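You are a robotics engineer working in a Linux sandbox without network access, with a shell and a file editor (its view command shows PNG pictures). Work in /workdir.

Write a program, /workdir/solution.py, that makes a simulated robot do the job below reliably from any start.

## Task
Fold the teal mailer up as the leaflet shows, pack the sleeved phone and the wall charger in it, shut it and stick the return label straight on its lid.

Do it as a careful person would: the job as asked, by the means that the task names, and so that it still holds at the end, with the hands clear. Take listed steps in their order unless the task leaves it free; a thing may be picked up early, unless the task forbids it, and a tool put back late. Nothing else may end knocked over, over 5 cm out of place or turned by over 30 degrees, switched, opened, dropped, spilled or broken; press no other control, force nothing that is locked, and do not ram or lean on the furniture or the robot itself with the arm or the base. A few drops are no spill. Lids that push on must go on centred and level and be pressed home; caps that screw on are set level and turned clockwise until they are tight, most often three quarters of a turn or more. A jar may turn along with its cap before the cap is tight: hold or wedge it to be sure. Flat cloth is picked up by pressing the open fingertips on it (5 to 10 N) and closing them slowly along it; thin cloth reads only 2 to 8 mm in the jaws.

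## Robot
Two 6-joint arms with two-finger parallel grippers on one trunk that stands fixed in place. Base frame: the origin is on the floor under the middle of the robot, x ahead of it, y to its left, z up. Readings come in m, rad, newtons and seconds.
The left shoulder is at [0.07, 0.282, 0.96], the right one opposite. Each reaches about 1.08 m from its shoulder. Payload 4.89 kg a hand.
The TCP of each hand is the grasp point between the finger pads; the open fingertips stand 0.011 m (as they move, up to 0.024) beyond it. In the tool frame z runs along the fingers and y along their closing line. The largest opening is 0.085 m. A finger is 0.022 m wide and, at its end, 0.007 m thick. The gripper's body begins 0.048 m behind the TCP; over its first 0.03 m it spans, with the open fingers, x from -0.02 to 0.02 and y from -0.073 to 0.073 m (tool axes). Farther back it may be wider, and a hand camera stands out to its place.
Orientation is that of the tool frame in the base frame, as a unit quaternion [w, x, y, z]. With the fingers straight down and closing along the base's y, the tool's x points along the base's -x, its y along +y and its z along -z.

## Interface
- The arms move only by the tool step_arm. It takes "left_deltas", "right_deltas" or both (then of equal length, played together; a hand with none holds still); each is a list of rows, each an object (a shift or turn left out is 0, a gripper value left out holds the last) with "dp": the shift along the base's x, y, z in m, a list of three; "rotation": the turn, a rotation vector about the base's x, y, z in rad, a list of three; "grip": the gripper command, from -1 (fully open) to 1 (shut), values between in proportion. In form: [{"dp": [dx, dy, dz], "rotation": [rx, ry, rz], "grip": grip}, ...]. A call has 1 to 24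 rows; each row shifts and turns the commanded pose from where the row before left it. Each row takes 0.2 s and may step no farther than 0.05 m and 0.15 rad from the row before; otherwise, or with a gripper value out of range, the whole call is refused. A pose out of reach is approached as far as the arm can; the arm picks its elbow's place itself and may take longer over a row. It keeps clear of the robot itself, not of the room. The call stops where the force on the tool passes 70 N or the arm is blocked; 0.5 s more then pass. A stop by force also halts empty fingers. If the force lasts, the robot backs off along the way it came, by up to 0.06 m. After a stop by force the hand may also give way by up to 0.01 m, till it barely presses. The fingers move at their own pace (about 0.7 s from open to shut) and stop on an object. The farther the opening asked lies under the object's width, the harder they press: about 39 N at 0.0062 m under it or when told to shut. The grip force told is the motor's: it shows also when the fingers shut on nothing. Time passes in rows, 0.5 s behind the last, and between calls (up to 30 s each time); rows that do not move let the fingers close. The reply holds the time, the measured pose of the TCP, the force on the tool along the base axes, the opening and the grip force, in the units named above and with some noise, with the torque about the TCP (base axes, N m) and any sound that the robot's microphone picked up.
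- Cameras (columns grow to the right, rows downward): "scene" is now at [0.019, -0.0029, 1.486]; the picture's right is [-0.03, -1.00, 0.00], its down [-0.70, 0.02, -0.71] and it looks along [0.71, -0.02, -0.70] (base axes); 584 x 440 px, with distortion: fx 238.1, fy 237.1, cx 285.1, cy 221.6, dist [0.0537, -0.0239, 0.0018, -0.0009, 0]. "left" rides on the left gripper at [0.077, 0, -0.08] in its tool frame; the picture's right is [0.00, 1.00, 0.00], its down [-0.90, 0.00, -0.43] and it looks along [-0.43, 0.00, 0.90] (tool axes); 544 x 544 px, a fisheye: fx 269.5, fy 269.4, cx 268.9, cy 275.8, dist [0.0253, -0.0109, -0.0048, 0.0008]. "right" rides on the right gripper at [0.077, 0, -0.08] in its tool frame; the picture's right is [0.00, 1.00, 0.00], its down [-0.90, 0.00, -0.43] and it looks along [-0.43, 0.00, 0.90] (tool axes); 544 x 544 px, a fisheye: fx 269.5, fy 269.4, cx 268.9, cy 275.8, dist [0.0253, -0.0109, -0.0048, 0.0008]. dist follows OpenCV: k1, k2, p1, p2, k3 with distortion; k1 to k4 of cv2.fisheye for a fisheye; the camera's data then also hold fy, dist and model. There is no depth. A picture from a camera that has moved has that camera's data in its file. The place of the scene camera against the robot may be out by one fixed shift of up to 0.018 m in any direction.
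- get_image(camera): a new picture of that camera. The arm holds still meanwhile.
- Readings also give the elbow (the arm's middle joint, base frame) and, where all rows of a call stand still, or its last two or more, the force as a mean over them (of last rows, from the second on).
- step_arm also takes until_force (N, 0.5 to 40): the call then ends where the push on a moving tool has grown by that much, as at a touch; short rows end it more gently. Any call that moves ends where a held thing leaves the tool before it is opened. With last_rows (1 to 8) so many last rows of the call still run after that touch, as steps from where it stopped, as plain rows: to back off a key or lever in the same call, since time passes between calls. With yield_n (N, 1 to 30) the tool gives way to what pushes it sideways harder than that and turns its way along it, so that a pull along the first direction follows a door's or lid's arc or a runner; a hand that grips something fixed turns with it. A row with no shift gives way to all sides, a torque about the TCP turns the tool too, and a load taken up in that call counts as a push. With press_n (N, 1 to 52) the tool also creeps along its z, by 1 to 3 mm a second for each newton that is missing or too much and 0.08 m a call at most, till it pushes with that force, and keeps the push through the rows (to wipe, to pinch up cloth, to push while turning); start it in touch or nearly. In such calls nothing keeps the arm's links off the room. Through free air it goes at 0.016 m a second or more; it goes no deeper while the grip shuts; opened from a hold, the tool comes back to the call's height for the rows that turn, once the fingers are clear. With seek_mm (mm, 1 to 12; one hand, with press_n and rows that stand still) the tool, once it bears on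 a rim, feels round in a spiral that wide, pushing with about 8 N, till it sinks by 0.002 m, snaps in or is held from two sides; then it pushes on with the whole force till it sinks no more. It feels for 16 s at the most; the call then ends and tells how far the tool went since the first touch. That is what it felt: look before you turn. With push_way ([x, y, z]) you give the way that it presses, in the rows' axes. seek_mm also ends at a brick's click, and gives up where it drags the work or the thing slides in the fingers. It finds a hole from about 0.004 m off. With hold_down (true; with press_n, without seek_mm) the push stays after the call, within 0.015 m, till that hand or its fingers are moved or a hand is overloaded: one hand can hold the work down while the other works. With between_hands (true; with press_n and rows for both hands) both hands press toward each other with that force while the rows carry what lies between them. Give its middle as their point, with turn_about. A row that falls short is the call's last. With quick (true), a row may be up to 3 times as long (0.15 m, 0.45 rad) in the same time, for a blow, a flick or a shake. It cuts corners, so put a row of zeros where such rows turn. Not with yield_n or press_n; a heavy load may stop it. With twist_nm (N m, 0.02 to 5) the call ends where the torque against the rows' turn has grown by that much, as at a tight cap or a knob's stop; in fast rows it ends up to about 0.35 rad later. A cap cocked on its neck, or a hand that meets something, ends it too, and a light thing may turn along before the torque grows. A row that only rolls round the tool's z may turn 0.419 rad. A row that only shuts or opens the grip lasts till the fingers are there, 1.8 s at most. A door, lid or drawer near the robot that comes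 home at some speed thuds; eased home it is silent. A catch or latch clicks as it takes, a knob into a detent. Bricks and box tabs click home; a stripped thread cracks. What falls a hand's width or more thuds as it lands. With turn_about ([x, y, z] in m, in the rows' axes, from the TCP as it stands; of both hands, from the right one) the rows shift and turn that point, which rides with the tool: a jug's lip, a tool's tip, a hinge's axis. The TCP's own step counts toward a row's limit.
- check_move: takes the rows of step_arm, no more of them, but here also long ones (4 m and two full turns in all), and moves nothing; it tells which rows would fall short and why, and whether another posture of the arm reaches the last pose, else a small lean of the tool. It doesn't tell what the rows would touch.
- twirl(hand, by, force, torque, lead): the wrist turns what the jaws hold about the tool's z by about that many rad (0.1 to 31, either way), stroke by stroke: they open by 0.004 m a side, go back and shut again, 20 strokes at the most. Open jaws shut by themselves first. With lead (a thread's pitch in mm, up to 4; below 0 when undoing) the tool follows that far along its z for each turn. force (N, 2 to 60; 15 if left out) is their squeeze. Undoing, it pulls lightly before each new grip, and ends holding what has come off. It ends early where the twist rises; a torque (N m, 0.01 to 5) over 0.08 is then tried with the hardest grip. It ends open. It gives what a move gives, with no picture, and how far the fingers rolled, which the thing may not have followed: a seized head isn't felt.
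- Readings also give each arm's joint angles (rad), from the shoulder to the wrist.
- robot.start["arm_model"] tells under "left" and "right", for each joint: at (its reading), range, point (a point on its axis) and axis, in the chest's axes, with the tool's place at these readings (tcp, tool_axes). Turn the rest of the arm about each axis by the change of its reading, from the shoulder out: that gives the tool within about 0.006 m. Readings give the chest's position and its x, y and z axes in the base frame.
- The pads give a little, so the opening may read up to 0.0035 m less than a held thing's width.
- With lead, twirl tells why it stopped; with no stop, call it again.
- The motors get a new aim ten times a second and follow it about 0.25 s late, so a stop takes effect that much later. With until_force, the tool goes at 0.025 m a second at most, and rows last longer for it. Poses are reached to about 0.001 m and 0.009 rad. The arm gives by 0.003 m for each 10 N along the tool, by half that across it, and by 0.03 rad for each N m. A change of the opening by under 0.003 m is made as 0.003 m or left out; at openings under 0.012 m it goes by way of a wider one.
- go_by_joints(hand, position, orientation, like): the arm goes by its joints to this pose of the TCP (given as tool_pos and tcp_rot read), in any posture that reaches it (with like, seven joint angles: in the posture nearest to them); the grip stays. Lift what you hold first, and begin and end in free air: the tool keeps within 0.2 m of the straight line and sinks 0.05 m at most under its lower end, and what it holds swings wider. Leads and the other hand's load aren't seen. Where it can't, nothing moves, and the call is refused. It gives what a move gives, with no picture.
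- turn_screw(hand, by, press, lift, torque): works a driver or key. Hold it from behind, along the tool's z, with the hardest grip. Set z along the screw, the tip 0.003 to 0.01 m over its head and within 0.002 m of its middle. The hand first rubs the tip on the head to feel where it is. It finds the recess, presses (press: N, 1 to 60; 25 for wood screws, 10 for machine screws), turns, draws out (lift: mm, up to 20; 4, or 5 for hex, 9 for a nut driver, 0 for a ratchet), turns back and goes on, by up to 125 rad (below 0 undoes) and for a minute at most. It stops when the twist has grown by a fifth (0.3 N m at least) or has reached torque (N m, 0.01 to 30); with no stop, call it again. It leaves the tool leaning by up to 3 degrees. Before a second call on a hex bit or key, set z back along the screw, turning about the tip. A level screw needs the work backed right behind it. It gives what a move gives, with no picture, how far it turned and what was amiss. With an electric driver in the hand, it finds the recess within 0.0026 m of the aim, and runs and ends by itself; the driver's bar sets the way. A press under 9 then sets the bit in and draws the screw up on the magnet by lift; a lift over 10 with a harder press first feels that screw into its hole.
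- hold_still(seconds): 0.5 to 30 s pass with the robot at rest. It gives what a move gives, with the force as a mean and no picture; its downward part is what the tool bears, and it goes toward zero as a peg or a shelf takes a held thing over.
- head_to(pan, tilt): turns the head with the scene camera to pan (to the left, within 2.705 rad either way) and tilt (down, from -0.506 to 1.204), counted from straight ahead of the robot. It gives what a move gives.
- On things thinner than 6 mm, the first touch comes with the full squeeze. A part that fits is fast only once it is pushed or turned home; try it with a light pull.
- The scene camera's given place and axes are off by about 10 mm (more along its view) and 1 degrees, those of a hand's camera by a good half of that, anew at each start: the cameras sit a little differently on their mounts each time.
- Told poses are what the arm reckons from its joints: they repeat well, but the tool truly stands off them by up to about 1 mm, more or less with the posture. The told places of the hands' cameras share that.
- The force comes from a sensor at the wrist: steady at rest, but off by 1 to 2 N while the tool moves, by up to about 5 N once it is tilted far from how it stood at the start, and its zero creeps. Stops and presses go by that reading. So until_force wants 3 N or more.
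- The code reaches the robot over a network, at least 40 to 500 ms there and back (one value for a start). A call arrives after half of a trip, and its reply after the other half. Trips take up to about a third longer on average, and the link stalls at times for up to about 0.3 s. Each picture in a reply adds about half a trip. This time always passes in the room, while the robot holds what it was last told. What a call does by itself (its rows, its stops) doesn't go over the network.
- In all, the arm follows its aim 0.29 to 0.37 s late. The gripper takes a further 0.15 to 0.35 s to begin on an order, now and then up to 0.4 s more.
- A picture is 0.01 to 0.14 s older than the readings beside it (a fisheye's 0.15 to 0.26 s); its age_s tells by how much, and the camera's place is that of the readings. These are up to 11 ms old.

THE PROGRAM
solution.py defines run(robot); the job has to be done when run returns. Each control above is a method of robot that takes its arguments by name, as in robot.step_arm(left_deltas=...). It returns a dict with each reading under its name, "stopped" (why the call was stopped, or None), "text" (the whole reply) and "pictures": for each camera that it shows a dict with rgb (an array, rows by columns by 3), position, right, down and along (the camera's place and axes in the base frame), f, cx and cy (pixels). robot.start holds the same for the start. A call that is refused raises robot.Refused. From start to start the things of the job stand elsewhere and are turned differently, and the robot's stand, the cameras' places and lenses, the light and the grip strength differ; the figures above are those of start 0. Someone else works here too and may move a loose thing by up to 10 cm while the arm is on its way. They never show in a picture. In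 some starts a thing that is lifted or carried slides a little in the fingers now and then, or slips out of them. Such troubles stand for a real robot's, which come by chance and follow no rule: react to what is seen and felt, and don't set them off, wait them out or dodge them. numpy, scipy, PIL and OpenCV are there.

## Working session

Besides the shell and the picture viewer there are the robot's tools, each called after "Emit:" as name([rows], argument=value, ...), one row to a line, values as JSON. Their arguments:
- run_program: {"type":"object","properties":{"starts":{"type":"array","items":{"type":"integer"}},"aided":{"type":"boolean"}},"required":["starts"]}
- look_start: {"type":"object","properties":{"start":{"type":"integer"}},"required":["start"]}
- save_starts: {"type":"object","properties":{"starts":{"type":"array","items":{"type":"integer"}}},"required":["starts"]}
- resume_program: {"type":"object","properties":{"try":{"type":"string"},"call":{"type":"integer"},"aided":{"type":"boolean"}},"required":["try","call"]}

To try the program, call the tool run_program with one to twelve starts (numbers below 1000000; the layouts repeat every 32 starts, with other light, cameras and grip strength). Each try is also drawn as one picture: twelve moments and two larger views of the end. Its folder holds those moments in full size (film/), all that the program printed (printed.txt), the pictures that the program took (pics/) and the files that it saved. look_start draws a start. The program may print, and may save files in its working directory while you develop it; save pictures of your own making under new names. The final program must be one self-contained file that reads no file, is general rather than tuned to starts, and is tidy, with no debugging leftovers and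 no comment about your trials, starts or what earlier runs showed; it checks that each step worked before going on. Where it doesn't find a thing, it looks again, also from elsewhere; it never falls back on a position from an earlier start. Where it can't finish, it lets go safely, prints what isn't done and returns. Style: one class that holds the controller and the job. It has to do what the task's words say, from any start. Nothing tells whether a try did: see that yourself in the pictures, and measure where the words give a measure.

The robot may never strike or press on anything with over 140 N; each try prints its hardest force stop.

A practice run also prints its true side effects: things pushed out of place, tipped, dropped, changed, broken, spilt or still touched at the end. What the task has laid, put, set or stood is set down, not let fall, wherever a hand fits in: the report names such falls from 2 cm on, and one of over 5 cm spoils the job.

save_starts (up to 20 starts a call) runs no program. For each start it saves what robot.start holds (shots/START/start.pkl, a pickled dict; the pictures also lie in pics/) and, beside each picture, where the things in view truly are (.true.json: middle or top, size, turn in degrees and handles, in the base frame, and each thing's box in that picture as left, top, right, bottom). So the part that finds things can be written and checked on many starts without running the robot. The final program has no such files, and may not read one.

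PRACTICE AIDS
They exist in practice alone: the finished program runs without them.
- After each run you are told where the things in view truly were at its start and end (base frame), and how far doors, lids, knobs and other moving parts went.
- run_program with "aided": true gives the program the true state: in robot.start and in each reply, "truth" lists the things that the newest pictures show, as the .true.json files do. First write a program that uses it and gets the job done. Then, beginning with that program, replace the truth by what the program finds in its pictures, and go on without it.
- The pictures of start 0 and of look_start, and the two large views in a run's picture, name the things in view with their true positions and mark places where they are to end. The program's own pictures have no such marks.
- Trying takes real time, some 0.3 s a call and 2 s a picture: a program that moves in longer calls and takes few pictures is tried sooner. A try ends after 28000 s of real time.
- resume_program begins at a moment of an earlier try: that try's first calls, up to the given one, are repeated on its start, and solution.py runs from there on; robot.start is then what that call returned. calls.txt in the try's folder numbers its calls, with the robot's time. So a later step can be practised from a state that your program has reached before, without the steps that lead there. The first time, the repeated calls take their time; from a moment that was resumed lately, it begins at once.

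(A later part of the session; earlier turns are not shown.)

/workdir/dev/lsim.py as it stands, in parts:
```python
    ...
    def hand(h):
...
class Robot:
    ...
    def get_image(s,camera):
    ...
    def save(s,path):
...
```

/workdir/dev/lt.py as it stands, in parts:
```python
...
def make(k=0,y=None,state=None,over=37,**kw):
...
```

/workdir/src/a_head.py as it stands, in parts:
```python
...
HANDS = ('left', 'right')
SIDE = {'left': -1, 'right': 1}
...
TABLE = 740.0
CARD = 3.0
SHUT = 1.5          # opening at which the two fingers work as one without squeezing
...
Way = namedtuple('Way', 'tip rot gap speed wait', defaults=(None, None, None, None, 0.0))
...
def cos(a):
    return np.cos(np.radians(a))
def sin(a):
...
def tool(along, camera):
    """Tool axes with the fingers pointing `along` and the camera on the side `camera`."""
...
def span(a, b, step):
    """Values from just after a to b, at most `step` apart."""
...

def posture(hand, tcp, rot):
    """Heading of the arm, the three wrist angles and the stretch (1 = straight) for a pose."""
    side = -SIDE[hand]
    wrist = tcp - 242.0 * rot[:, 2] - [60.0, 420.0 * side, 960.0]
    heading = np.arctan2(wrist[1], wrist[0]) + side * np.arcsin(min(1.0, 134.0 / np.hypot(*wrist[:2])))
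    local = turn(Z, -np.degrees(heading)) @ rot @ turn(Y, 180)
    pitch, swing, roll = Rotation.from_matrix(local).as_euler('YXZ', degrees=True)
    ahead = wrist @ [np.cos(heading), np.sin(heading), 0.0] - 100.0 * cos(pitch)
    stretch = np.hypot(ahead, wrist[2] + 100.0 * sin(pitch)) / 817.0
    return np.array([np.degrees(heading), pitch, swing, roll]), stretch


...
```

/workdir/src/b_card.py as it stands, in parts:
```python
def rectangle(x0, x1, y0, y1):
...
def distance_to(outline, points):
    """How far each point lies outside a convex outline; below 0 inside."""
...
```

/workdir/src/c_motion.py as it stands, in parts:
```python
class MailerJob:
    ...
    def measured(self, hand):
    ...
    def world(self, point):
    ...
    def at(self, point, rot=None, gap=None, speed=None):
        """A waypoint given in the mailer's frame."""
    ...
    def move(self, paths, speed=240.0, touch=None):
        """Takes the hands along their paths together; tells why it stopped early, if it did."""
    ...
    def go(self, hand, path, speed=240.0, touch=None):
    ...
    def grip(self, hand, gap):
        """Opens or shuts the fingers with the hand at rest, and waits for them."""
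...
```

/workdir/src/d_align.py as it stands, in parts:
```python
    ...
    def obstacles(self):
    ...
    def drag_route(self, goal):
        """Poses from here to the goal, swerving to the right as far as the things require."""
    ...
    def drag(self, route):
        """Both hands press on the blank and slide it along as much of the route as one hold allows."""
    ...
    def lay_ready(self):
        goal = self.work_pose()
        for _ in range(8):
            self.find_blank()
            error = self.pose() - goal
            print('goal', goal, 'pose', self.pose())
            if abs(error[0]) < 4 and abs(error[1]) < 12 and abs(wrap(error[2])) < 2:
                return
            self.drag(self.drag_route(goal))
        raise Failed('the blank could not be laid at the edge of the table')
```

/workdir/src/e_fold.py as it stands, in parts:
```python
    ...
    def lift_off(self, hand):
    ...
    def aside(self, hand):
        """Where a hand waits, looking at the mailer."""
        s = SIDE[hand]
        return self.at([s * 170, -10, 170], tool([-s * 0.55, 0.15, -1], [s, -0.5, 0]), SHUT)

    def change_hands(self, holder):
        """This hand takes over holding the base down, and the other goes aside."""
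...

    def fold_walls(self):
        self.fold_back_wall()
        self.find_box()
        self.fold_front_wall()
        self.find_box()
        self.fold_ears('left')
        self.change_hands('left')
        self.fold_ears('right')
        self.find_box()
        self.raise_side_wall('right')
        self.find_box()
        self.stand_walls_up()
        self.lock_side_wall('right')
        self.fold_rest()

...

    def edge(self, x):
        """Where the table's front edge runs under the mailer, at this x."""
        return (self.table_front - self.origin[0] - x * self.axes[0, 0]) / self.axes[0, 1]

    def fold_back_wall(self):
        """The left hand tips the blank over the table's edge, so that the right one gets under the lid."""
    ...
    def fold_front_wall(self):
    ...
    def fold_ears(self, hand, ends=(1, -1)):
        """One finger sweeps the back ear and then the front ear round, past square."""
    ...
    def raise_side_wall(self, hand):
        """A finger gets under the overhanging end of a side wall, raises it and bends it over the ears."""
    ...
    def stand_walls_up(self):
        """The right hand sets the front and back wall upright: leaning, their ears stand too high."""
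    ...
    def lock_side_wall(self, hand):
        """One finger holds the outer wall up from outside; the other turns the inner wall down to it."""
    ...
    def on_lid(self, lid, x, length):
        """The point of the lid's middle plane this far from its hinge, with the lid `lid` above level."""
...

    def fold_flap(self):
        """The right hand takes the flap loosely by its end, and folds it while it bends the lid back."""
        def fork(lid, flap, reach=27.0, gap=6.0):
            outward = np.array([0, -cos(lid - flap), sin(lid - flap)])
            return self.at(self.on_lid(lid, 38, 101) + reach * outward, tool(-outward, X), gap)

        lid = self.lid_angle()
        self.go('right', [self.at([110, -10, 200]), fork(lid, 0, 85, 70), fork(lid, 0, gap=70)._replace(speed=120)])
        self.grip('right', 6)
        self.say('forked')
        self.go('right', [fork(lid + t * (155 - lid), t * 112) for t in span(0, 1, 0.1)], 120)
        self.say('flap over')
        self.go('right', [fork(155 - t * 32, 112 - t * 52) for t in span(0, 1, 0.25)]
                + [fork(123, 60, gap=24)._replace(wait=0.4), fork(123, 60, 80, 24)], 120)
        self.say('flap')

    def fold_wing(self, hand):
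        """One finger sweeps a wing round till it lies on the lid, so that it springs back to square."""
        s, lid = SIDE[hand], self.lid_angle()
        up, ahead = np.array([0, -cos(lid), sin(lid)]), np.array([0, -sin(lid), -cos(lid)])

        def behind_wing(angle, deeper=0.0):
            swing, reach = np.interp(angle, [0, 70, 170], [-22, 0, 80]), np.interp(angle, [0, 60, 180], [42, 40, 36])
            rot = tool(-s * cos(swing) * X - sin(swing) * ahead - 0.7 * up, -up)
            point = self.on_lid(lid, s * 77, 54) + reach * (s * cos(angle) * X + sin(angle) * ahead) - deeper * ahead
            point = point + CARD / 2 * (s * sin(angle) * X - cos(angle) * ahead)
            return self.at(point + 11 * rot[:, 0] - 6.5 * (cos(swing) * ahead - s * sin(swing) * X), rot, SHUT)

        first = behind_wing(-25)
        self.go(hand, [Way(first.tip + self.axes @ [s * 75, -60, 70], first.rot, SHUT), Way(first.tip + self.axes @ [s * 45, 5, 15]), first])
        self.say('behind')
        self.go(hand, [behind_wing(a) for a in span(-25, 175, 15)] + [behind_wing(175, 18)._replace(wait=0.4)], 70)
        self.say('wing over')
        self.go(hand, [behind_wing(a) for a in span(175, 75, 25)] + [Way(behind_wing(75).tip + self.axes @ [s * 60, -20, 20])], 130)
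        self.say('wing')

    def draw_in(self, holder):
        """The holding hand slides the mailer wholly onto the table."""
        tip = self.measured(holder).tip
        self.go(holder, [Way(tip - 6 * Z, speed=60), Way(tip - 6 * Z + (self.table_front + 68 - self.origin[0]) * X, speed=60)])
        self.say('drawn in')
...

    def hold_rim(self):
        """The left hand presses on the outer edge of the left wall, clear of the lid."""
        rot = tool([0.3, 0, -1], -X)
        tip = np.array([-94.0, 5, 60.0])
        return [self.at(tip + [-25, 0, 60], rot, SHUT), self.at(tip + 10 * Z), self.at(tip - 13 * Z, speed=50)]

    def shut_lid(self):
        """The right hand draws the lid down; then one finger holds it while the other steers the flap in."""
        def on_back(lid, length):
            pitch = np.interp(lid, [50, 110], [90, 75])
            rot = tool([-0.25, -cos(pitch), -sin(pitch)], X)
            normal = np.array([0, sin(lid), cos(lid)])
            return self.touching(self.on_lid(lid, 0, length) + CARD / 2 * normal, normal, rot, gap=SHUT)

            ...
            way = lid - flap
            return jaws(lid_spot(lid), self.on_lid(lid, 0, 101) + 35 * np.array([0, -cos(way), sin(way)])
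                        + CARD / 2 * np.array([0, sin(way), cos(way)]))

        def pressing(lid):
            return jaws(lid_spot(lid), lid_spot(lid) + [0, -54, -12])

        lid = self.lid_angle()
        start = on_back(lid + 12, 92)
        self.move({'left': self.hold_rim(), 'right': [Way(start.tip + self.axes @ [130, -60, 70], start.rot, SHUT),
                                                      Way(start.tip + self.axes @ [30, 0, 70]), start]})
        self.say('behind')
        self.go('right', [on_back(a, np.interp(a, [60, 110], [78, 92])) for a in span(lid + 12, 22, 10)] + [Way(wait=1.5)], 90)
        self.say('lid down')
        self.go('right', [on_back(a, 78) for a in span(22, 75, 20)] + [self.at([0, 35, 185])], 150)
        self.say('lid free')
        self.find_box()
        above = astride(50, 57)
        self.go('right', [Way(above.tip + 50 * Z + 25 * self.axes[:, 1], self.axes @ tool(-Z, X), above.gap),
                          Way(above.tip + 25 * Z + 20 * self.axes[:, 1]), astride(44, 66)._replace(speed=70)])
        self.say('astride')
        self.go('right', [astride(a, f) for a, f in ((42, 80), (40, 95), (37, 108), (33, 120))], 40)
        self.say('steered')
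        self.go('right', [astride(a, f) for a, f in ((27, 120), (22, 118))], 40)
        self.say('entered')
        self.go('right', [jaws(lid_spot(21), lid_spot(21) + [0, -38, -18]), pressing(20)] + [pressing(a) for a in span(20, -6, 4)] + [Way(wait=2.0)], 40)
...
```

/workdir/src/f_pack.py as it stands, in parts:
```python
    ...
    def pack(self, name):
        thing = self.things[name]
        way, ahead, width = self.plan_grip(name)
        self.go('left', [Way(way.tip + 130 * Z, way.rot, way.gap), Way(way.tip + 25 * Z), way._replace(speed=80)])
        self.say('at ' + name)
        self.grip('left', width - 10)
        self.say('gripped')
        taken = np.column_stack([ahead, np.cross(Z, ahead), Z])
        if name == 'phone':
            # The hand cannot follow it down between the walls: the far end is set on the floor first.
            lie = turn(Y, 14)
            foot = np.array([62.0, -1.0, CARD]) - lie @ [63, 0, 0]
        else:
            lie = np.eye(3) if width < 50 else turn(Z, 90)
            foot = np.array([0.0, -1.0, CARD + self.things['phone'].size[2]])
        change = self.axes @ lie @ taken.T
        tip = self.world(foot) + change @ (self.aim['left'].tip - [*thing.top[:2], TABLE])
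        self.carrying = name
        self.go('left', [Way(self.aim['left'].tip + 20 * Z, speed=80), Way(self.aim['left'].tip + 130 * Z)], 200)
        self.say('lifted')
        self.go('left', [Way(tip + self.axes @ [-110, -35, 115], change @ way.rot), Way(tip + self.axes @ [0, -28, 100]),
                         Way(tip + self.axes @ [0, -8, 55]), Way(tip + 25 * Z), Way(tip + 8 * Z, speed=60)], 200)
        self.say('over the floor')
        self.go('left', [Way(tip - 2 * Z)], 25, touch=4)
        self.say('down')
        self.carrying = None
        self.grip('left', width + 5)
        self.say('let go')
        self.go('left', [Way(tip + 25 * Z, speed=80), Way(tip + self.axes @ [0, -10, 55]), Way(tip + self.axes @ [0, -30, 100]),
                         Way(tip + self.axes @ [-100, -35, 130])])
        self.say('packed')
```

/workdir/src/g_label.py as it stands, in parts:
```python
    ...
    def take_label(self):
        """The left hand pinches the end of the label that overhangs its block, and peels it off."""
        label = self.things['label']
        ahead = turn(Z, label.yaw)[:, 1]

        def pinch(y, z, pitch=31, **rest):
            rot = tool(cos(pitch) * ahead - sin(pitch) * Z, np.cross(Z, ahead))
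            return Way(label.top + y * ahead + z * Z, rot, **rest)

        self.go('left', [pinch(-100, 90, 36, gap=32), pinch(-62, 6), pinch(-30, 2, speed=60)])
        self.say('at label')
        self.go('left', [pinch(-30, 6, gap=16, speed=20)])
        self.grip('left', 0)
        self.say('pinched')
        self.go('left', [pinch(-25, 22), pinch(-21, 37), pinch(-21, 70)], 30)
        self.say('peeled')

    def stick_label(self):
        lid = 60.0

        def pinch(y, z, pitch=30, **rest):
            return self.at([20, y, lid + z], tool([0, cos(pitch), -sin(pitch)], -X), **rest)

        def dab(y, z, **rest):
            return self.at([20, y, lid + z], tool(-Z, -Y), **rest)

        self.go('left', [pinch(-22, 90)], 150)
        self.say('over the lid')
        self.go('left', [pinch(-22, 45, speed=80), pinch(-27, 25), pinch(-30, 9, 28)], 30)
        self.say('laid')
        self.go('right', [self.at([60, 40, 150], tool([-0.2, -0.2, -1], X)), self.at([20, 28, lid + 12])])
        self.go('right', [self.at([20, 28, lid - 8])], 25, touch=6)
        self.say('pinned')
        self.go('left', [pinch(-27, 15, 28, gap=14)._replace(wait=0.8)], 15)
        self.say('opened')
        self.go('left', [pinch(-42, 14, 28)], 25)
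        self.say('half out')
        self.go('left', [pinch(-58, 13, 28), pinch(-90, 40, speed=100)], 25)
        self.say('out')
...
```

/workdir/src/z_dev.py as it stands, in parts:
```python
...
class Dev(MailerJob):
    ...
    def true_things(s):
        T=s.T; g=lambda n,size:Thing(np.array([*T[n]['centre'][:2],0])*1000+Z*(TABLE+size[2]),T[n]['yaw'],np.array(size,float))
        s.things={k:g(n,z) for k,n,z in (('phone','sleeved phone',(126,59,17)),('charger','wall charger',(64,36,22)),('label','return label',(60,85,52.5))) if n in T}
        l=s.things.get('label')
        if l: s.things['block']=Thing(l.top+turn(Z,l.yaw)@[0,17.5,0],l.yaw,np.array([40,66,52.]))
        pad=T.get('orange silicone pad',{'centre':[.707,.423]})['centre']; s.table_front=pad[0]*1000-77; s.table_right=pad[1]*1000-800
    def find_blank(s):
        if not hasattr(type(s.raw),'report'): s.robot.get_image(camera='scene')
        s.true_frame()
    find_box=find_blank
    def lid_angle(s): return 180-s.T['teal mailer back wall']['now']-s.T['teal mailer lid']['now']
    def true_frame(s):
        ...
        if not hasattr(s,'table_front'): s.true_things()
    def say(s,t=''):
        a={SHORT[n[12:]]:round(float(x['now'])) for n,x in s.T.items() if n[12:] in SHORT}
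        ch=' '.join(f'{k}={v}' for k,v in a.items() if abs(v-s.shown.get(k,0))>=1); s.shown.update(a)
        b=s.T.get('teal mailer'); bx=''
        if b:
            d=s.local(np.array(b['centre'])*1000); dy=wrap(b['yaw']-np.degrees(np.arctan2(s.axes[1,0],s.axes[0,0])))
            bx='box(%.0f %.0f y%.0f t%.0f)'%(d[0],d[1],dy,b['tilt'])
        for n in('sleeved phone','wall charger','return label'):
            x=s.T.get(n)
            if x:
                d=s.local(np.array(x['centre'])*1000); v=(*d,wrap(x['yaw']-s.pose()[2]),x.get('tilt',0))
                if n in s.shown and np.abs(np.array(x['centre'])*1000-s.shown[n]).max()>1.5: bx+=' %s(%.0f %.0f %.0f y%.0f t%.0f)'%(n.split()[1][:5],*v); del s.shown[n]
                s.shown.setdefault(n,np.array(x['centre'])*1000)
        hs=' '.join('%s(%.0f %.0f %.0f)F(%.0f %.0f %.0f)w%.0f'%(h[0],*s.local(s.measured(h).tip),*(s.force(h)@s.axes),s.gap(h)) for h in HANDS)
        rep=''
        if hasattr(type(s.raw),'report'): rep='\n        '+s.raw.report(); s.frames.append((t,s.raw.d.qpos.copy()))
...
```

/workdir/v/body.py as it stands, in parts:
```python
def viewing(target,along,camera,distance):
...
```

```bash
cd /workdir; cp -r src v/src_v2; python3 - <<'E'
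import re
def sub(f,a,b,n=1):
    s=open(f).read(); assert a in s,(f,a); open(f,'w').write(s.replace(a,b) if n==0 else s.replace(a,b,n))
# helpers
sub('src/a_head.py','def posture(','''def viewing(target, along, camera, distance):
    """The waypoint from which a hand's camera looks along the fingers at a target."""
    rot = tool(along, camera)
    return Way(np.asarray(target, float) + rot @ [-77.0, 0.0, 104.0 - distance], rot, SHUT)


def posture(''')
e='src/e_fold.py'
sub(e,"return self.at([s * 170, -10, 170], tool([-s * 0.55, 0.15, -1], [s, -0.5, 0]), SHUT)",
 "return self.at(*viewing([0, 25, 75], [-s * 0.77, 0.27, -0.58], [s, -0.7, 0], 310)[:3])")
s=open(e).read()
a=s.index("    def fold_walls(self):"); b=s.index("    def edge(self, x):")
s=s[:a]+'''    def step_back(self, hand, folded=None):
        """The hand that has folded something goes aside, and the mailer is looked at."""
        self.go(hand, [self.aside(hand)])
        self.find_box(folded)

    def fold_walls(self):
        self.fold_back_wall()
        self.step_back('right')
        self.fold_front_wall()
        self.step_back('left')
        self.fold_ears('left')
        self.change_hands('left')
        self.fold_ears('right')
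        self.step_back('right')
        self.raise_side_wall('right')
        self.step_back('right')
        self.stand_walls_up()
        self.step_back('right')
        self.lock_side_wall('right')
        self.change_hands('right')
        self.raise_side_wall('left')
        self.step_back('left')
        self.lock_side_wall('left')
        self.step_back('left')

    def fold_rest(self):
        self.fold_wing('left')
        self.change_hands('left')
        self.fold_flap()
        self.step_back('right')
        self.fold_wing('right')
        self.go('right', [self.aside('right')])
        self.draw_in('left')
        self.find_box()

'''+s[b:]
a=s.index("    def fold_flap(self):"); b=s.index("    def hold_rim(self):")
s=s[:a]+'''    def fold_flap(self):
        """The right hand takes the flap loosely by its end, and folds it while it bends the lid back."""
        def fork(lid, flap, reach=27.0, gap=6.0):
            outward = np.array([0, -cos(lid - flap), sin(lid - flap)])
            return self.at(self.on_lid(lid, 38, 101) + reach * outward, tool(-outward, X), gap)

        lid = self.lid_angle()
        flap = max(0.0, lid - 90)
        start = fork(lid, flap, gap=70)
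        self.go('right', [Way(start.tip + 70 * Z, start.rot, 70), start._replace(speed=120)])
        self.grip('right', 6)
        self.say('forked')
        self.go('right', [fork(lid + t * (158 - lid), flap + t * (118 - flap)) for t in span(0, 1, 0.1)] + [Way(wait=0.6)], 120)
        self.say('flap over')
        self.go('right', [fork(158 - t * 32, 118 - t * 58) for t in span(0, 1, 0.25)]
                + [fork(126, 60, gap=24)._replace(wait=0.4), fork(126, 60, 80, 24)], 120)
        self.say('flap')

    def fold_wing(self, hand):
        """One finger sweeps a wing round till it lies on the lid, and bends the lid back with it."""
        s, rest = SIDE[hand], self.lid_angle()

        def behind_wing(angle, lid):
            swing, reach = np.interp(angle, [0, 70, 170], [-22, 0, 80]), np.interp(angle, [0, 60, 180], [42, 40, 36])
            lean = np.interp(angle, [20, 130], [min(lid, 97), min(lid, 140)])
            up, ahead = np.array([0, -cos(lean), sin(lean)]), np.array([0, -sin(lean), -cos(lean)])
            rot = tool(-s * cos(swing) * X - sin(swing) * ahead - 0.7 * up, -up)
            ahead = np.array([0, -sin(lid), -cos(lid)])
            point = self.on_lid(lid, s * 77, 54) + reach * (s * cos(angle) * X + sin(angle) * ahead)
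            point = point + CARD / 2 * (s * sin(angle) * X - cos(angle) * ahead)
            return self.at(point + 11 * rot[:, 0] - 6.5 * (cos(swing) * ahead - s * sin(swing) * X), rot, SHUT)

        first = behind_wing(-28, rest)
        self.go(hand, [Way(first.tip + self.axes @ [s * 75, -50, 70], first.rot, SHUT), Way(first.tip + self.axes @ [s * 45, 5, 15]), first])
        self.say('behind')
        self.go(hand, [behind_wing(a, rest) for a in span(-28, 175, 15)]
                + [behind_wing(175, lid) for lid in span(rest, 168, 15)] + [Way(wait=0.6)], 70)
        self.say('wing over')
        self.go(hand, [behind_wing(175, 140)] + [behind_wing(a, 125) for a in span(175, 75, 25)]
                + [Way(behind_wing(75, 125).tip + self.axes @ [s * 50, -25, 30])], 130)
        self.say('wing')

    def draw_in(self, holder):
        """The holding hand slides the mailer wholly onto the table, and into the reach of the left hand."""
        x, points = self.table_front + 68, self.obstacles()
        y = np.clip(420 - np.sqrt(880.0 ** 2 - (x - 60) ** 2), self.origin[1], self.origin[1] + 90)
        while y > self.origin[1] and distance_to(rectangle(x - 55, x + 110, y - 90, y + 90), points).min() < 50:
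            y -= 5
        tip = self.measured(holder).tip - 7 * Z
        self.go(holder, [Way(tip), Way(tip + [x, y, TABLE] - self.origin)], 60)
        self.say('drawn in')
        self.go(holder, self.lift_off(holder) + [self.aside(holder)])

'''+s[b:]
s=s.replace('''            pitch = np.interp(lid, [50, 110], [90, 75])
            rot = tool([-0.25, -cos(pitch), -sin(pitch)], X)
''','''            rot = tool([-np.interp(lid, [50, 110], [0.25, 0.45]), 0, -1], X)
''').replace("on_back(lid + 12, 92)","on_back(lid + 20, 94)").replace("np.interp(a, [60, 110], [78, 92])) for a in span(lid + 12, 22, 10)]","np.interp(a, [60, 110], [78, 94])) for a in span(lid + 20, 22, 10)]")
s=s.replace("[Way(start.tip + self.axes @ [130, -60, 70], start.rot, SHUT),","[Way(start.tip + self.axes @ [110, -40, 110], start.rot, SHUT),").replace("Way(start.tip + self.axes @ [30, 0, 70]), start]","Way(start.tip + self.axes @ [30, 0, 60]), start]")
s=s.replace("""        self.say('lid free')
        self.find_box()
""","""        self.say('lid free')
        self.step_back('right')
""")
open(e,'w').write(s)

d='src/d_align.py'
sub(d,"""        for _ in range(8):
            self.find_blank()
""","""        for _ in range(8):
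""")
sub(d,"""            self.drag(self.drag_route(goal))
""","""            self.drag(self.drag_route(goal))
            self.find_blank()
""")
open('src/c_views.py','w').write('''
    # ------------------------------------------------------------------ looking

    def blank_view(self, hand, number):
        """One of three views of the flat blank that differ enough to tell how the camera is mounted."""
        s, middle = SIDE[hand], self.world([0, 50, 0])
        target = [min(middle[0], 830.0), max(middle[1], -190.0) if hand == 'left' else middle[1], TABLE]
        along, camera, distance = (([0.45, s * 0.55, -1], -X, 430), ([0.3, s * 0.65, -1], [-0.2, -s, 0], 400),
                                   ([0.85, s * 0.4, -1], [-0.2, s, 0], 390))[number]
        return viewing(target, along, camera, distance)

    def things_view(self, number=0):
        target = [min(self.table_front + 220, 880.0), self.table_right + 570, TABLE]
        return viewing(target, ([0.4, -0.15, -1], [0.7, -0.5, -1])[number], ([-1, 0, 0], [-0.3, 1, 0])[number], 390)
''')
f='src/f_pack.py'
sub(f,"""        self.go('left', [Way(way.tip + 130 * Z, way.rot, way.gap), Way(way.tip + 25 * Z), way._replace(speed=80)])
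""","""        self.go('left', [Way(way.tip + 110 * Z, way.rot, way.gap)])
        self.snap('hover ' + name, 'left')
        self.go('left', [Way(way.tip + 25 * Z), way._replace(speed=80)])
""")
sub(f,"""        self.say('lifted')
        self.go('left', [Way(tip + self.axes @ [-110, -35, 115], change @ way.rot), Way(tip + self.axes @ [0, -28, 100]),
                         Way(tip + self.axes @ [0, -8, 55]), Way(tip + 25 * Z), Way(tip + 8 * Z, speed=60)], 200)
""","""        self.say('lifted')
        self.go('left', [Way(tip + self.axes @ [-110, -35, 115], change @ way.rot), Way(tip + self.axes @ [0, -22, 95])], 200)
        self.snap('held ' + name, 'left', 'right')
        self.go('left', [Way(tip + self.axes @ [0, -6, 55]), Way(tip + 25 * Z), Way(tip + 8 * Z, speed=60)], 200)
""")
sub(f,"Way(tip + self.axes @ [-100, -35, 130])])","Way(tip + self.axes @ [-60, -35, 150]), self.aside('left')])")
g='src/g_label.py'
sub(g,"""        self.go('left', [pinch(-100, 90, 36, gap=32), pinch(-62, 6), pinch(-30, 2, speed=60)])
""","""        self.go('left', [pinch(-90, 70, 36, gap=32)])
        self.snap('hover label', 'left')
        self.go('left', [pinch(-62, 6), pinch(-30, 2, speed=60)])
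""")
sub(g,"""        self.go('left', [pinch(-22, 90)], 150)
        self.say('over the lid')
""","""        self.go('left', [pinch(-22, 70)], 150)
        self.snap('held label', 'left', 'right')
        self.say('over the lid')
""")
s=open(g).read(); a=s.index("        self.go('right', [self.at([60, 40, 150]")
s=s[:a]+'''        self.go('right', [self.at([50, 35, 150], tool([-0.25, -0.1, -1], X)), self.at([20, 28, lid + 12])])
        self.go('right', [self.at([20, 28, lid - 3]), Way(wait=0.4)], 30)
        self.say('pinned')
        self.go('left', [pinch(-27, 15, 28, gap=14)._replace(wait=0.8)], 15)
        self.go('left', [pinch(-42, 14, 28), pinch(-58, 13, 28), pinch(-90, 50, speed=100)], 25)
        self.say('out')
        self.move({'left': [self.aside('left')], 'right': [self.at([20, 28, lid + 25], speed=60), dab(28, 20, gap=30)]})
        for y in (28, 0, -28):
            self.go('right', [dab(y, 15), dab(y, 4), dab(y, -6 + y / 20, speed=25), Way(wait=0.8)], 80)
            self.say('dab')
            self.go('right', [dab(y, 15)], 80)
        self.go('right', [dab(-28, 80), self.aside('right')])
        self.say('done')
'''
open(g,'w').write(s)
z='src/z_dev.py'
sub(z,"""    def find_blank(s):
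        if not hasattr(type(s.raw),'report'): s.robot.get_image(camera='scene')
        s.true_frame()
    find_box=find_blank
""","""    def snap(s,tag,*cs):
        if hasattr(type(s.raw),'report') and not s.raw.pictures: return
        import pickle,copy
        P={c:s.robot.get_image(camera=c)['pictures'][c] for c in cs}
        for p in P.values(): p['png']=cv2.imencode('.png',p.pop('rgb'))[1]
        s.shots=getattr(s,'shots',0)+1
        pickle.dump(dict(tag=tag,pictures=P,truth=copy.deepcopy(s.T),now={k:v for k,v in s.now.items() if k not in('pictures','truth')},last=getattr(s,'last','')),open('shot%02d.pkl'%s.shots,'wb'))
    def find_blank(s):
        s.move({h:[s.blank_view(h,0)] for h in HANDS}); s.snap('blank','left','right'); s.true_frame(); s.say('blank')
    def find_box(s,folded=None):
        s.snap('box','left','right','scene'); s.true_frame(); s.say('box')
    def survey(s):
        s.true_frame()
        for a,b in((0,1),(2,2),(1,0)):
            s.move({'left':[s.blank_view('left',a)],'right':[s.blank_view('right',b)]}); s.snap('survey','left','right'); s.say('view')
        s.look_things(0); s.true_frame()
    def look_things(s,n):
        s.go('left',[s.things_view(n)]); s.snap('things','left','scene'); s.say('things'); keep=s.table_front,s.table_right; s.true_things()
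    def job(j):
        j.survey(); j.lay_ready(); j.fold_walls(); j.fold_rest(); j.finish()
    def finish(j):
        j.look_things(1); j.pack('phone'); j.find_box(); j.look_things(0); j.pack('charger'); j.find_box(); j.shut_lid()
        j.move({'left':j.lift_off('left')+[j.aside('left')],'right':[j.aside('right')]}); j.find_box()
        j.look_things(0); j.take_label(); j.stick_label(); j.find_box()
""")
sub(z,"    def say(s,t=''):\n","    def say(s,t=''):\n        s.last=t\n")
sub(z,"pad=T.get('orange silicone pad',{'centre':[.707,.423]})['centre']; s.table_front","pad=T.get('orange silicone pad',{'centre':[.707,.423]})['centre']; s.table_front")
E
cat > dev/t4.py <<'E'
from lt import *
k=int(sys.argv[1]); r,j,ns=make(k)
j.survey(); j.lay_ready(); j.fold_walls(); r.save('/workdir/v/s1_%d.pkl'%k); j.fold_rest(); r.save('/workdir/v/s2_%d.pkl'%k); j.finish()
E
cd dev; (time python3 t4.py 0 > ../v/o1.txt 2>&1) & (python3 t4.py 15 > ../v/o2.txt 2>&1); wait; cut -c1-230 ../v/o1.txt | grep -v '^ *$'
```

```text
  2.9 #1 view:  box(-0 0 y0 t0) l(-135 -47 290)F(0 0 0)w1 r(109 17 284)F(0 0 0)w1
  7.1 #2 view:  box(-0 -0 y0 t0) l(-98 -146 199)F(0 0 0)w2 r(198 -45 199)F(0 0 0)w2
 11.5 #3 view:  box(-0 -0 y0 t0) l(-66 -43 284)F(0 0 0)w2 r(167 57 290)F(0 0 0)w2
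 14.1 #4 things:  box(-0 -0 y0 t0) l(-345 -58 291)F(0 0 0)w2 r(167 57 290)F(0 0 0)w2
goal [ 646. -150.  -90.] pose [ 759. -109. -109.]
 17.5 #6 pressed {'left': array([-100.,   10.]), 'right': array([100.,  70.])} [ 646. -150.  -90.]:  box(-0 0 y0 t0) l(-100 10 6)F(-1 -1 10)w1 r(100 70 6)F(2 -0 10)w1
        r.pad-rBE:10 l.pad-lO:10
 23.7 #8 slid:  box(68 -86 y18 t0) l(-21 -115 6)F(1 3 8)w1 r(146 7 6)F(2 3 9)w1
        r.pad-rBE:11 l.pad-lO:14
 26.9 #10 blank:  box(0 0 y0 t0) l(-181 100 290)F(0 0 0)w2 r(139 107 290)F(0 0 0)w2
        r.pad-rBE:9 l.pad-lO:8
goal [ 646. -150.  -90.] pose [ 654.1 -144.   -91.2]
 29.9 #12 pressed {'left': array([-100.,   10.]), 'right': array([100.,  70.])} [ 646. -150.  -90.]:  box(0 0 y0 t0) l(-100 10 6)F(-2 -1 10)w1 r(100 70 6)F(2 -1 10)w1
        r.pad-rBE:10 l.pad-lO:10
 31.1 #13 slid:  box(4 -5 y1 t0) l(-94 3 6)F(-3 3 10)w1 r(103 66 6)F(-1 3 8)w1
        r.pad-rBE:10 l.pad-lO:11
 34.3 #15 blank:  box(0 0 y0 t0) l(-164 8 290)F(0 0 0)w2 r(156 10 290)F(0 0 0)w2
        r.pad-rBE:8 l.pad-lO:10
goal [ 646. -150.  -90.] pose [ 647.4 -148.9  -90.3]
 39.3 #17 tipped:  box(-0 -1 y0 t16) l(-20 -88 -15)F(0 0 0)w1 r(165 163 21)F(0 0 0)w1
        l.pad-F:0
 40.5 #18 under:  box(-0 -1 y0 t16) l(-20 -88 -15)F(0 0 0)w1 r(104 163 21)F(0 0 0)w1
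        l.pad-F:0
 43.5 #19 held: B=10 Lid=3 rW=10 box(-0 -0 y0 t4) l(25 3 12)F(-0 -7 19)w1 r(105 164 20)F(0 0 -2)w2
        l.pad-F:0 r.fol-rW:2 l.pad-base:5
 49.7 #21 raised: B=64 Lid=2 rW=5 box(-0 1 y0 t0) l(25 5 11)F(-0 -2 16)w1 r(104 126 86)F(0 0 0)w1
        l.pad-base:5 r.fol-rW:2 r.pad-rW:3
 54.3 #22 held: B=60 Lid=1 lT=-1 lI=1 box(-0 -0 y0 t0) l(-181 20 4)F(-3 -0 23)w1 r(165 160 96)F(0 0 0)w2
        l.pad-base:4 l.pad-lI:29
 59.1 #23 on wall: B=118 Lid=2 rW=4 box(-0 -5 y-2 t0) l(-178 21 4)F(-1 0 28)w1 r(-19 36 49)F(2 1 2)w1
        l.pad-lI:29 r.fol-rW:2 r.link-rW:4 r.pad-rW:2 r.pad-Lid:5 r.pad-B:4
 63.1 #24 over: B=171 lBE=-35 rBE=-35 box(-0 -6 y-2 t0) l(-177 21 4)F(-0 0 25)w1 r(-22 14 13)F(2 -2 15)w1
        r.pad-B:15 l.pad-lI:28
 67.9 #25 back wall: B=98 Lid=1 lBE=-8 rBE=-8 box(-0 -9 y-3 t0) l(-177 21 4)F(0 0 23)w1 r(170 114 117)F(0 0 0)w2
        r.pad-B:14 l.pad-lI:28 r.pad-Lid:3 r.pad-rW:1
 73.3 #26 box: B=95 box(0 0 y0 t0) l(-178 21 4)F(-0 -0 27)w1 r(131 32 251)F(0 0 0)w2
        l.pad-lI:27
 80.3 #28 held: B=92 box(-1 -0 y-0 t0) l(-35 -126 -26)F(0 0 0)w1 r(19 25 6)F(3 -1 24)w1
        l.pad-lI:28 r.body-Lid:0 r.pad-base:26
 87.3 #30 over: F=169 lFE=-32 rFE=-32 rW=3 box(-1 1 y-0 t0) l(-20 -11 15)F(-1 -3 14)w1 r(17 26 6)F(1 0 23)w1
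        r.pad-base:24 l.fol-F:5 l.pad-F:15
 89.1 #31 front wall: F=101 Lid=0 lFE=-7 rFE=-6 box(-1 1 y-0 t0) l(-60 -110 70)F(0 0 0)w2 r(17 26 6)F(0 0 23)w1
        r.pad-base:23 l.pad-F:14
 91.3 #32 box: lFE=-6 box(0 0 y0 t0) l(-131 13 251)F(0 0 0)w2 r(17 25 6)F(0 0 23)w1
        r.pad-base:23
 99.9 #34 over: F=100 B=87 lBE=160 box(0 -0 y0 t0) l(-56 30 18)F(-1 -1 -0)w1 r(17 25 6)F(0 0 23)w1
        r.pad-base:23 l.fol-lBE:1 l.pad-lBE:5 r.body-Lid:0 l.body-lW:1
107.9 #36 over: F=83 B=85 lFE=166 lBE=95 lT=0 rBE=-7 box(2 3 y-2 t0) l(-56 -30 18)F(-1 1 -0)w1 r(18 26 6)F(1 1 23)w1
        r.pad-base:24 l.body-lW:0 l.pad-lBE:1 l.fol-lFE:0 l.pad-lFE:12 l.link-F:1 l.link-lFE:4
109.5 #37 ears: F=82 lFE=99 box(2 3 y-2 t0) l(-150 -20 50)F(0 0 0)w2 r(17 26 6)F(1 1 23)w1
        r.pad-base:23 l.pad-lFE:1
112.3 #38 box: lI=0 box(0 0 y0 t0) l(-135 7 251)F(0 0 0)w2 r(128 17 251)F(0 0 0)w2
        r.pad-base:23
123.7 #41 over: F=83 B=89 lFE=98 lBE=94 rBE=156 box(0 2 y1 t0) l(-18 8 6)F(-2 -0 23)w1 r(56 30 18)F(1 -1 -0)w1
        l.pad-base:16 r.fol-rBE:1 r.pad-rBE:4 r.body-rW:5
131.7 #43 over: F=86 B=87 rFE=164 rBE=92 box(0 2 y1 t0) l(-17 8 6)F(-1 -0 23)w1 r(56 -30 18)F(0 1 -0)w1
        l.pad-base:14 r.body-rW:0 r.pad-rBE:1 r.fol-rFE:1 r.pad-rFE:7 r.link-rFE:0
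133.3 #44 ears: F=84 rFE=98 box(0 2 y1 t0) l(-17 8 6)F(-1 -0 23)w1 r(150 -20 50)F(0 0 0)w2
        l.pad-base:14 r.pad-rFE:1
135.3 #45 box:  box(0 0 y0 t0) l(-17 7 6)F(-1 -0 23)w1 r(132 10 251)F(0 0 0)w2
        l.pad-base:14
138.5 #46 ready:  box(0 0 y0 t0) l(-17 7 6)F(-0 -0 23)w1 r(235 -44 -24)F(0 0 0)w1
        l.pad-base:14
143.1 #47 up: rFE=97 rO=83 rT=6 rI=6 rW=2 box(-0 0 y0 t0) l(-17 7 6)F(-0 -0 23)w1 r(100 -8 102)F(1 -0 -1)w1
        l.pad-base:14 r.fol-rI:2 r.pad-rI:1
147.9 #48 over: rO=89 rT=83 rI=29 box(-0 0 y0 t0) l(-17 7 6)F(-0 -0 23)w1 r(43 -8 53)F(-0 -0 3)w1
        l.pad-base:14 r.pad-rI:4
150.1 #49 raised: rO=43 rT=40 rI=4 box(-0 0 y0 t0) l(-17 7 6)F(-0 -0 23)w1 r(190 -20 130)F(0 0 0)w2
        l.pad-base:14 r.pad-rI:3
152.7 #50 box:  box(0 0 y0 t0) l(-17 7 6)F(-0 -0 23)w1 r(132 14 251)F(0 0 0)w2
        l.pad-base:14
156.5 #51 back up: B=91 lBE=93 rBE=91 box(0 -0 y-0 t0) l(-17 7 6)F(-0 -0 23)w1 r(106 61 127)F(0 0 -0)w2
        l.pad-base:15 r.fol-rW:0
160.7 #52 front up: F=91 box(0 0 y0 t0) l(-17 7 6)F(-0 -0 23)w1 r(30 -62 51)F(0 -1 -1)w2
        l.pad-base:15 r.fol-rW:0 r.pad-F:1
162.3 #53 upright:  box(0 0 y0 t0) l(-16 7 6)F(-0 -0 23)w1 r(190 -90 120)F(0 0 0)w2
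        l.pad-base:15 r.pad-F:1
164.3 #54 box: lFE=97 box(0 0 y0 t0) l(-17 7 6)F(-0 -0 23)w1 r(132 14 251)F(0 0 0)w2
        l.pad-base:15
167.9 #55 raised: rO=83 rT=50 rI=10 box(-0 0 y-0 t0) l(-17 7 6)F(-0 -0 23)w1 r(78 -3 65)F(7 -0 2)w57
        l.pad-base:15 r.pad-rI:1 r.pad-rO:6
171.1 #56 half: rFE=93 rO=88 rT=77 rI=77 box(-1 0 y-0 t0) l(-17 7 6)F(-0 -0 23)w1 r(74 -2 18)F(1 0 4)w32
        l.pad-base:15 r.pad-rO:7 r.pad-rI:3
   >> sound: a click
173.3 #57 shut: rFE=89 rBE=89 rO=89 rT=85 rI=94 box(-1 -0 y-0 t0) l(-17 6 6)F(-0 -0 23)w1 r(84 -3 18)F(-1 1 -6)w10
        l.pad-base:14 r.pad-rO:8 r.pad-rI:15
174.7 #58 clicked: F=90 box(-1 -0 y-0 t0) l(-17 7 5)F(-0 -0 23)w1 r(84 -2 16)F(2 -2 19)w10
        l.pad-base:15 r.pad-rO:9 r.pad-rI:15
179.0 #60 pressed: rT=84 rI=89 box(-0 0 y-0 t0) l(-17 7 6)F(-0 0 22)w1 r(84 -2 62)F(0 -3 26)w2
        l.pad-base:15 r.pad-rO:9 r.pad-rI:14 r.pad-rT:26
180.0 #61 locked:  box(-0 0 y-0 t0) l(-17 7 6)F(-0 0 23)w1 r(85 -10 100)F(0 0 0)w2
        l.pad-base:15 r.pad-rT:26
182.6 #62 box:  box(0 0 y0 t0) l(-130 15 251)F(0 0 0)w2 r(133 15 251)F(0 0 0)w2
        l.pad-base:14
188.6 #64 ready:  box(-1 1 y0 t0) l(-235 -61 -24)F(0 0 0)w1 r(19 7 5)F(2 -2 24)w1
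        r.pad-base:16
193.2 #65 up: lO=83 lT=7 lI=6 box(-1 2 y-0 t0) l(-100 -8 102)F(-2 -0 -1)w1 r(18 8 5)F(1 -1 23)w1
        r.pad-base:15 l.fol-lI:2 l.pad-lI:2
198.0 #66 over: lO=86 lT=72 lI=42 box(-1 2 y-0 t0) l(-43 -8 53)F(0 -0 3)w1 r(17 8 5)F(1 -0 23)w1
        r.pad-base:14 l.pad-lI:4
200.2 #67 raised: lBE=92 lO=40 lT=32 lI=12 box(-1 2 y-0 t0) l(-190 -20 130)F(0 0 0)w2 r(17 8 6)F(1 -0 23)w1
        r.pad-base:14 l.pad-lI:3
202.8 #68 box:  box(0 0 y0 t0) l(-131 12 251)F(0 0 0)w2 r(18 7 6)F(0 -0 23)w1
        r.pad-base:14
206.4 #69 raised: lO=83 lT=42 lI=20 rW=1 box(0 0 y0 t0) l(-79 -3 66)F(-7 -1 2)w57 r(18 7 6)F(1 -0 23)w1
        r.pad-base:15 l.pad-lI:2 l.pad-lO:6
209.6 #70 half: lFE=92 lO=88 lT=75 lI=79 box(1 0 y0 t0) l(-74 -2 18)F(-0 0 4)w32 r(18 7 5)F(1 -0 23)w1
        r.pad-base:14 l.pad-lO:7 l.pad-lI:3
   >> sound: a click
211.8 #71 shut: lFE=89 lBE=89 lO=89 lT=85 lI=94 box(1 -0 y0 t0) l(-84 -3 18)F(1 1 -6)w10 r(18 7 6)F(0 -0 23)w1
        r.pad-base:15 l.pad-lO:7 l.pad-lI:15
213.2 #72 clicked: F=89 box(1 -0 y0 t0) l(-84 -2 15)F(-2 -2 19)w10 r(18 7 5)F(0 -0 22)w1
        r.pad-base:15 l.pad-lO:8 l.pad-lI:15
217.5 #74 pressed: lT=84 lI=89 box(0 0 y-0 t0) l(-84 -2 62)F(-0 -3 26)w2 r(18 7 5)F(0 0 22)w1
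        r.pad-base:15 l.pad-lO:8 l.pad-lI:14 l.pad-lT:26
218.5 #75 locked:  box(0 0 y-0 t0) l(-85 -10 100)F(0 0 0)w2 r(18 7 6)F(0 0 23)w1
        r.pad-base:15 l.pad-lT:26
220.9 #76 box:  box(0 0 y0 t0) l(-132 14 251)F(0 0 0)w2 r(17 7 6)F(0 -0 23)w1
        r.pad-base:14
223.7 #77 behind:  box(-0 -0 y-0 t0) l(-117 82 106)F(0 0 0)w1 r(17 7 6)F(0 -0 23)w1
        r.pad-base:15
231.5 #79 wing over: Lid=-78 lW=171 box(1 1 y-0 t0) l(-49 93 75)F(-1 -1 3)w1 r(18 7 6)F(0 0 23)w1
        r.pad-base:15 l.fol-lW:2 l.pad-lW:4
235.5 #80 wing: Lid=-38 lW=103 box(1 1 y-0 t0) l(-145 30 144)F(0 0 0)w2 r(18 7 6)F(0 0 23)w1
        r.pad-base:14 l.pad-lW:2
238.1 #81 box: lW=102 box(0 0 y0 t0) l(-133 14 251)F(0 0 0)w2 r(130 16 251)F(0 0 0)w2
        r.pad-base:14
245.2 #84 forked: Lid=-34 Tuck=25 box(1 1 y-0 t0) l(-18 7 5)F(-2 -2 24)w1 r(38 112 160)F(0 -1 1)w7
        l.pad-base:16 r.pad-Tuck:8
248.4 #85 flap over: Lid=-61 Tuck=111 box(1 1 y0 t0) l(-18 8 5)F(-1 -1 23)w1 r(38 128 118)F(0 2 3)w6
        l.pad-base:15 r.pad-Tuck:7
251.0 #86 flap: Lid=-33 Tuck=53 box(1 2 y0 t0) l(-17 8 6)F(-1 -1 23)w1 r(38 80 215)F(0 0 0)w24
        l.pad-base:15 r.pad-Tuck:2
253.6 #87 box: F=88 box(0 0 y0 t0) l(-18 7 6)F(-0 -0 23)w1 r(130 13 251)F(0 0 0)w2
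        l.pad-base:15
256.4 #88 behind:  box(0 0 y-0 t0) l(-18 7 6)F(-0 -0 23)w1 r(117 106 82)F(0 0 0)w1
        l.pad-base:15
263.2 #90 wing over: Lid=-78 rW=171 box(-1 1 y1 t0) l(-19 7 6)F(-1 0 23)w1 r(49 94 75)F(0 -1 3)w1
        l.pad-base:15 r.fol-rW:2 l.outer-lW:2 r.pad-rW:7
267.2 #91 wing: Lid=-38 rW=102 box(-1 1 y1 t0) l(-19 7 6)F(-1 -0 23)w1 r(145 30 144)F(0 0 0)w2
        l.pad-base:14 r.pad-rW:2
270.4 #93 drawn in: Lid=-34 lW=101 box(-3 45 y1 t0) l(-21 54 5)F(0 -7 15)w1 r(132 14 251)F(0 0 0)w2
        l.pad-base:18
273.0 #94 box: Lid=-33 box(0 0 y0 t0) l(-127 -32 251)F(0 0 0)w2 r(136 -34 251)F(0 0 0)w2
        l.pad-base:15
275.0 #95 things:  box(0 -0 y0 t0) l(-385 -28 252)F(0 0 0)w2 r(136 -34 251)F(0 0 0)w2
grip phone 12.91 (array([0.3, 1. , 0. ]), np.float64(59.0), np.float64(74.10082679903081), np.float64(0.7542059121521737))
281.2 #97 at phone:  box(0 -0 y0 t0) l(-268 -15 13)F(0 0 0)w81 r(136 -34 251)F(0 0 0)w2
282.2 #98 gripped:  box(0 -0 y0 t0) l(-269 -15 7)F(0 0 0)w59 r(136 -34 251)F(0 0 0)w2
        l.pad-phone:17
283.8 #99 lifted:  box(0 -0 y0 t0) phone(-310 -8 137 y170 t1) l(-269 -15 135)F(-0 -0 -2)w59 r(136 -34 251)F(0 0 0)w2
        l.pad-phone:18
290.8 #101 over the floor: Tuck=52 rW=101 box(0 -0 y0 t0) phone(2 -1 31 y-0 t18) l(-39 -1 42)F(-0 0 -2)w59 r(136 -34 251)F(0 0 0)w2
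        l.pad-phone:19
   >> touch: the push has grown
291.6 #102 down:  box(0 -0 y0 t0) l(-39 -1 40)F(-1 -0 1)w59 r(136 -34 251)F(0 0 0)w2
        l.pad-phone:19
292.5 #103 let go:  box(0 -0 y0 t0) phone(-2 -1 11 y0 t0) l(-38 -1 41)F(0 0 0)w64 r(136 -34 251)F(0 0 0)w2
        l.pad-phone:19
296.5 #104 packed: lW=100 box(0 -0 y0 t0) l(-131 14 250)F(0 0 0)w2 r(136 -34 251)F(0 0 0)w2
296.5 #104 box:  box(0 0 y0 t0) l(-131 14 250)F(0 0 0)w2 r(136 -34 251)F(0 0 0)w2
298.7 #105 things:  box(-0 -0 y-0 t0) l(-398 88 290)F(0 0 0)w2 r(136 -34 251)F(0 0 0)w2
grip charger 13.84 (array([-0.1, -1. ,  0. ]), np.float64(36.0), np.float64(55.053873016808446), np.float64(0.9247073722839577))
303.3 #107 at charger:  box(0 -0 y-0 t0) l(-435 176 7)F(0 0 0)w58 r(136 -34 251)F(0 0 0)w2
304.3 #108 gripped:  box(0 -0 y-0 t0) l(-435 176 3)F(-0 0 0)w35 r(136 -34 251)F(0 0 0)w2
        l.pad-charger:19
305.9 #109 lifted:  box(0 -0 y-0 t0) charg(-436 176 141 y-2 t0) l(-435 176 133)F(0 -0 -0)w35 r(136 -34 251)F(0 0 0)w2
        l.pad-charger:19
310.7 #111 over the floor: F=87 rW=100 box(0 -0 y-0 t0) charg(0 -1 39 y-0 t0) l(1 -1 31)F(-0 0 -0)w35 r(136 -34 251)F(0 0 0)w2
        l.pad-charger:19
311.7 #112 down:  box(-0 0 y0 t0) charg(0 -1 31 y-0 t0) l(1 -1 23)F(0 -0 4)w35 r(136 -34 251)F(0 0 0)w2
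        l.pad-charger:19
312.7 #113 let go:  box(-0 0 y0 t0) l(1 -1 22)F(0 0 0)w41 r(136 -34 251)F(0 0 0)w2
        l.pad-charger:19
316.7 #114 packed:  box(-0 0 y0 t0) l(-131 14 250)F(0 0 0)w2 r(136 -34 251)F(0 0 0)w2
316.7 #114 box:  box(0 0 y0 t0) l(-131 14 250)F(0 0 0)w2 r(136 -34 251)F(0 0 0)w2
319.9 #115 behind: Lid=-26 Tuck=60 box(0 -0 y-0 t0) l(-93 5 58)F(-5 -0 24)w1 r(0 134 111)F(0 0 0)w2
        r.outer-Tuck:1 l.pad-lT:6 r.drv-Tuck:1
324.5 #116 lid down: B=92 Lid=64 Tuck=59 lW=99 box(2 -1 y-0 t0) phone(-0 -2 11 y-0 t0) charg(2 -2 31 y-1 t0) l(-93 5 58)F(-5 -0 23)w1 r(1 -15 96)F(1 1 1)w1
        r.drv-Tuck:1 l.pad-lT:6 r.fol-Tuck:1 r.fol-Lid:2 r.pad-Lid:2
326.1 #117 lid free: Lid=24 box(3 -1 y-0 t0) l(-93 5 57)F(-5 -0 22)w1 r(-0 35 185)F(0 0 0)w2
        r.pad-Lid:2 l.pad-lT:6
328.1 #118 box:  box(0 0 y0 t0) l(-96 5 57)F(-4 -0 22)w1 r(128 16 251)F(0 0 0)w2
        l.pad-lT:6
331.5 #119 astride: Lid=42 Tuck=67 box(1 0 y-0 t0) phone(-1 -1 11 y0 t0) charg(1 -1 31 y-0 t0) l(-96 5 57)F(-4 0 21)w1 r(1 -27 117)F(1 -1 1)w52
        l.pad-lT:6 r.pad-Tuck:1
333.7 #120 steered: Lid=54 Tuck=117 box(2 1 y0 t0) l(-96 6 57)F(-4 0 21)w1 r(1 -25 92)F(1 -4 2)w34
        r.pad-Tuck:5 l.pad-lT:6 r.pad-Lid:4
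334.9 #121 entered: Lid=64 box(2 1 y0 t0) l(-96 6 57)F(-4 1 21)w1 r(1 -28 78)F(1 -3 3)w35
        r.pad-Tuck:5 l.pad-lT:5 r.pad-Lid:2
340.1 #122 shut: Lid=91 Tuck=88 rW=99 box(3 1 y0 t0) phone(1 0 11 y0 t0) charg(3 0 31 y-0 t0) l(-96 6 55)F(-4 0 18)w1 r(1 -49 49)F(1 -1 4)w55
        r.pad-Lid:3 r.pad-Tuck:3 l.pad-lT:5 l.pad-lO:6
341.7 #123 let go:  box(4 1 y0 t0) l(-96 6 55)F(-3 0 18)w1 r(0 -49 127)F(0 0 0)w55
        r.pad-Lid:2 l.pad-lO:5
344.9 #124 box: F=86 box(0 0 y0 t0) l(-135 14 250)F(0 0 0)w2 r(128 13 251)F(0 0 0)w2
        l.pad-lO:4
347.1 #125 things:  box(-0 -0 y0 t0) l(-406 87 290)F(0 0 0)w2 r(128 13 251)F(0 0 0)w2
352.3 #127 at label: Lid=90 Tuck=89 lW=98 box(-0 -0 y0 t0) l(-338 129 54)F(0 0 0)w32 r(128 13 251)F(0 0 0)w2
354.0 #129 pinched:  box(-0 -0 y0 t0) l(-338 129 58)F(0 0 0)w0 r(128 13 251)F(0 0 0)w2
357.0 #130 peeled:  box(-0 -0 y0 t0) l(-334 137 122)F(0 0 0)w0 r(128 13 251)F(0 0 0)w2
360.2 #131 over the lid: Lid=89 box(-0 -0 y0 t0) l(21 -22 129)F(0 0 0)w0 r(128 13 251)F(0 0 0)w2
362.6 #132 laid:  box(-0 -0 y0 t0) l(21 -30 68)F(0 0 0)w0 r(128 13 251)F(0 0 0)w2
366.8 #134 pinned: Lid=91 Tuck=88 rW=98 box(-0 -0 y0 t0) l(21 -30 68)F(0 0 0)w0 r(20 28 62)F(1 0 11)w1
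        r.pad-Lid:11
371.6 #136 out:  box(-0 0 y0 t0) l(21 -90 109)F(0 0 0)w14 r(19 27 62)F(0 -0 10)w1
        r.pad-Lid:11
377.2 #138 dab:  box(-0 0 y0 t0) l(-131 14 250)F(0 0 0)w2 r(20 28 59)F(0 -0 8)w30
        r.pad-Lid:10
380.6 #140 dab:  box(-0 0 y0 t0) l(-131 14 250)F(0 0 0)w2 r(20 0 57)F(0 -0 8)w30
        r.pad-Lid:2
384.2 #142 dab: lW=97 box(-0 0 y0 t0) l(-131 14 250)F(0 0 0)w2 r(20 -28 56)F(0 -0 7)w30
        r.pad-Lid:2
388.2 #144 done:  box(-0 0 y0 t0) l(-131 14 250)F(0 0 0)w2 r(132 14 251)F(0 0 0)w2
        r.pad-Lid:2
388.2 #144 box:  box(0 0 y0 t0) l(-131 14 250)F(0 0 0)w2 r(132 14 251)F(0 0 0)w2
real	0m50.613s
user	0m50.041s
sys	0m0.108s
```

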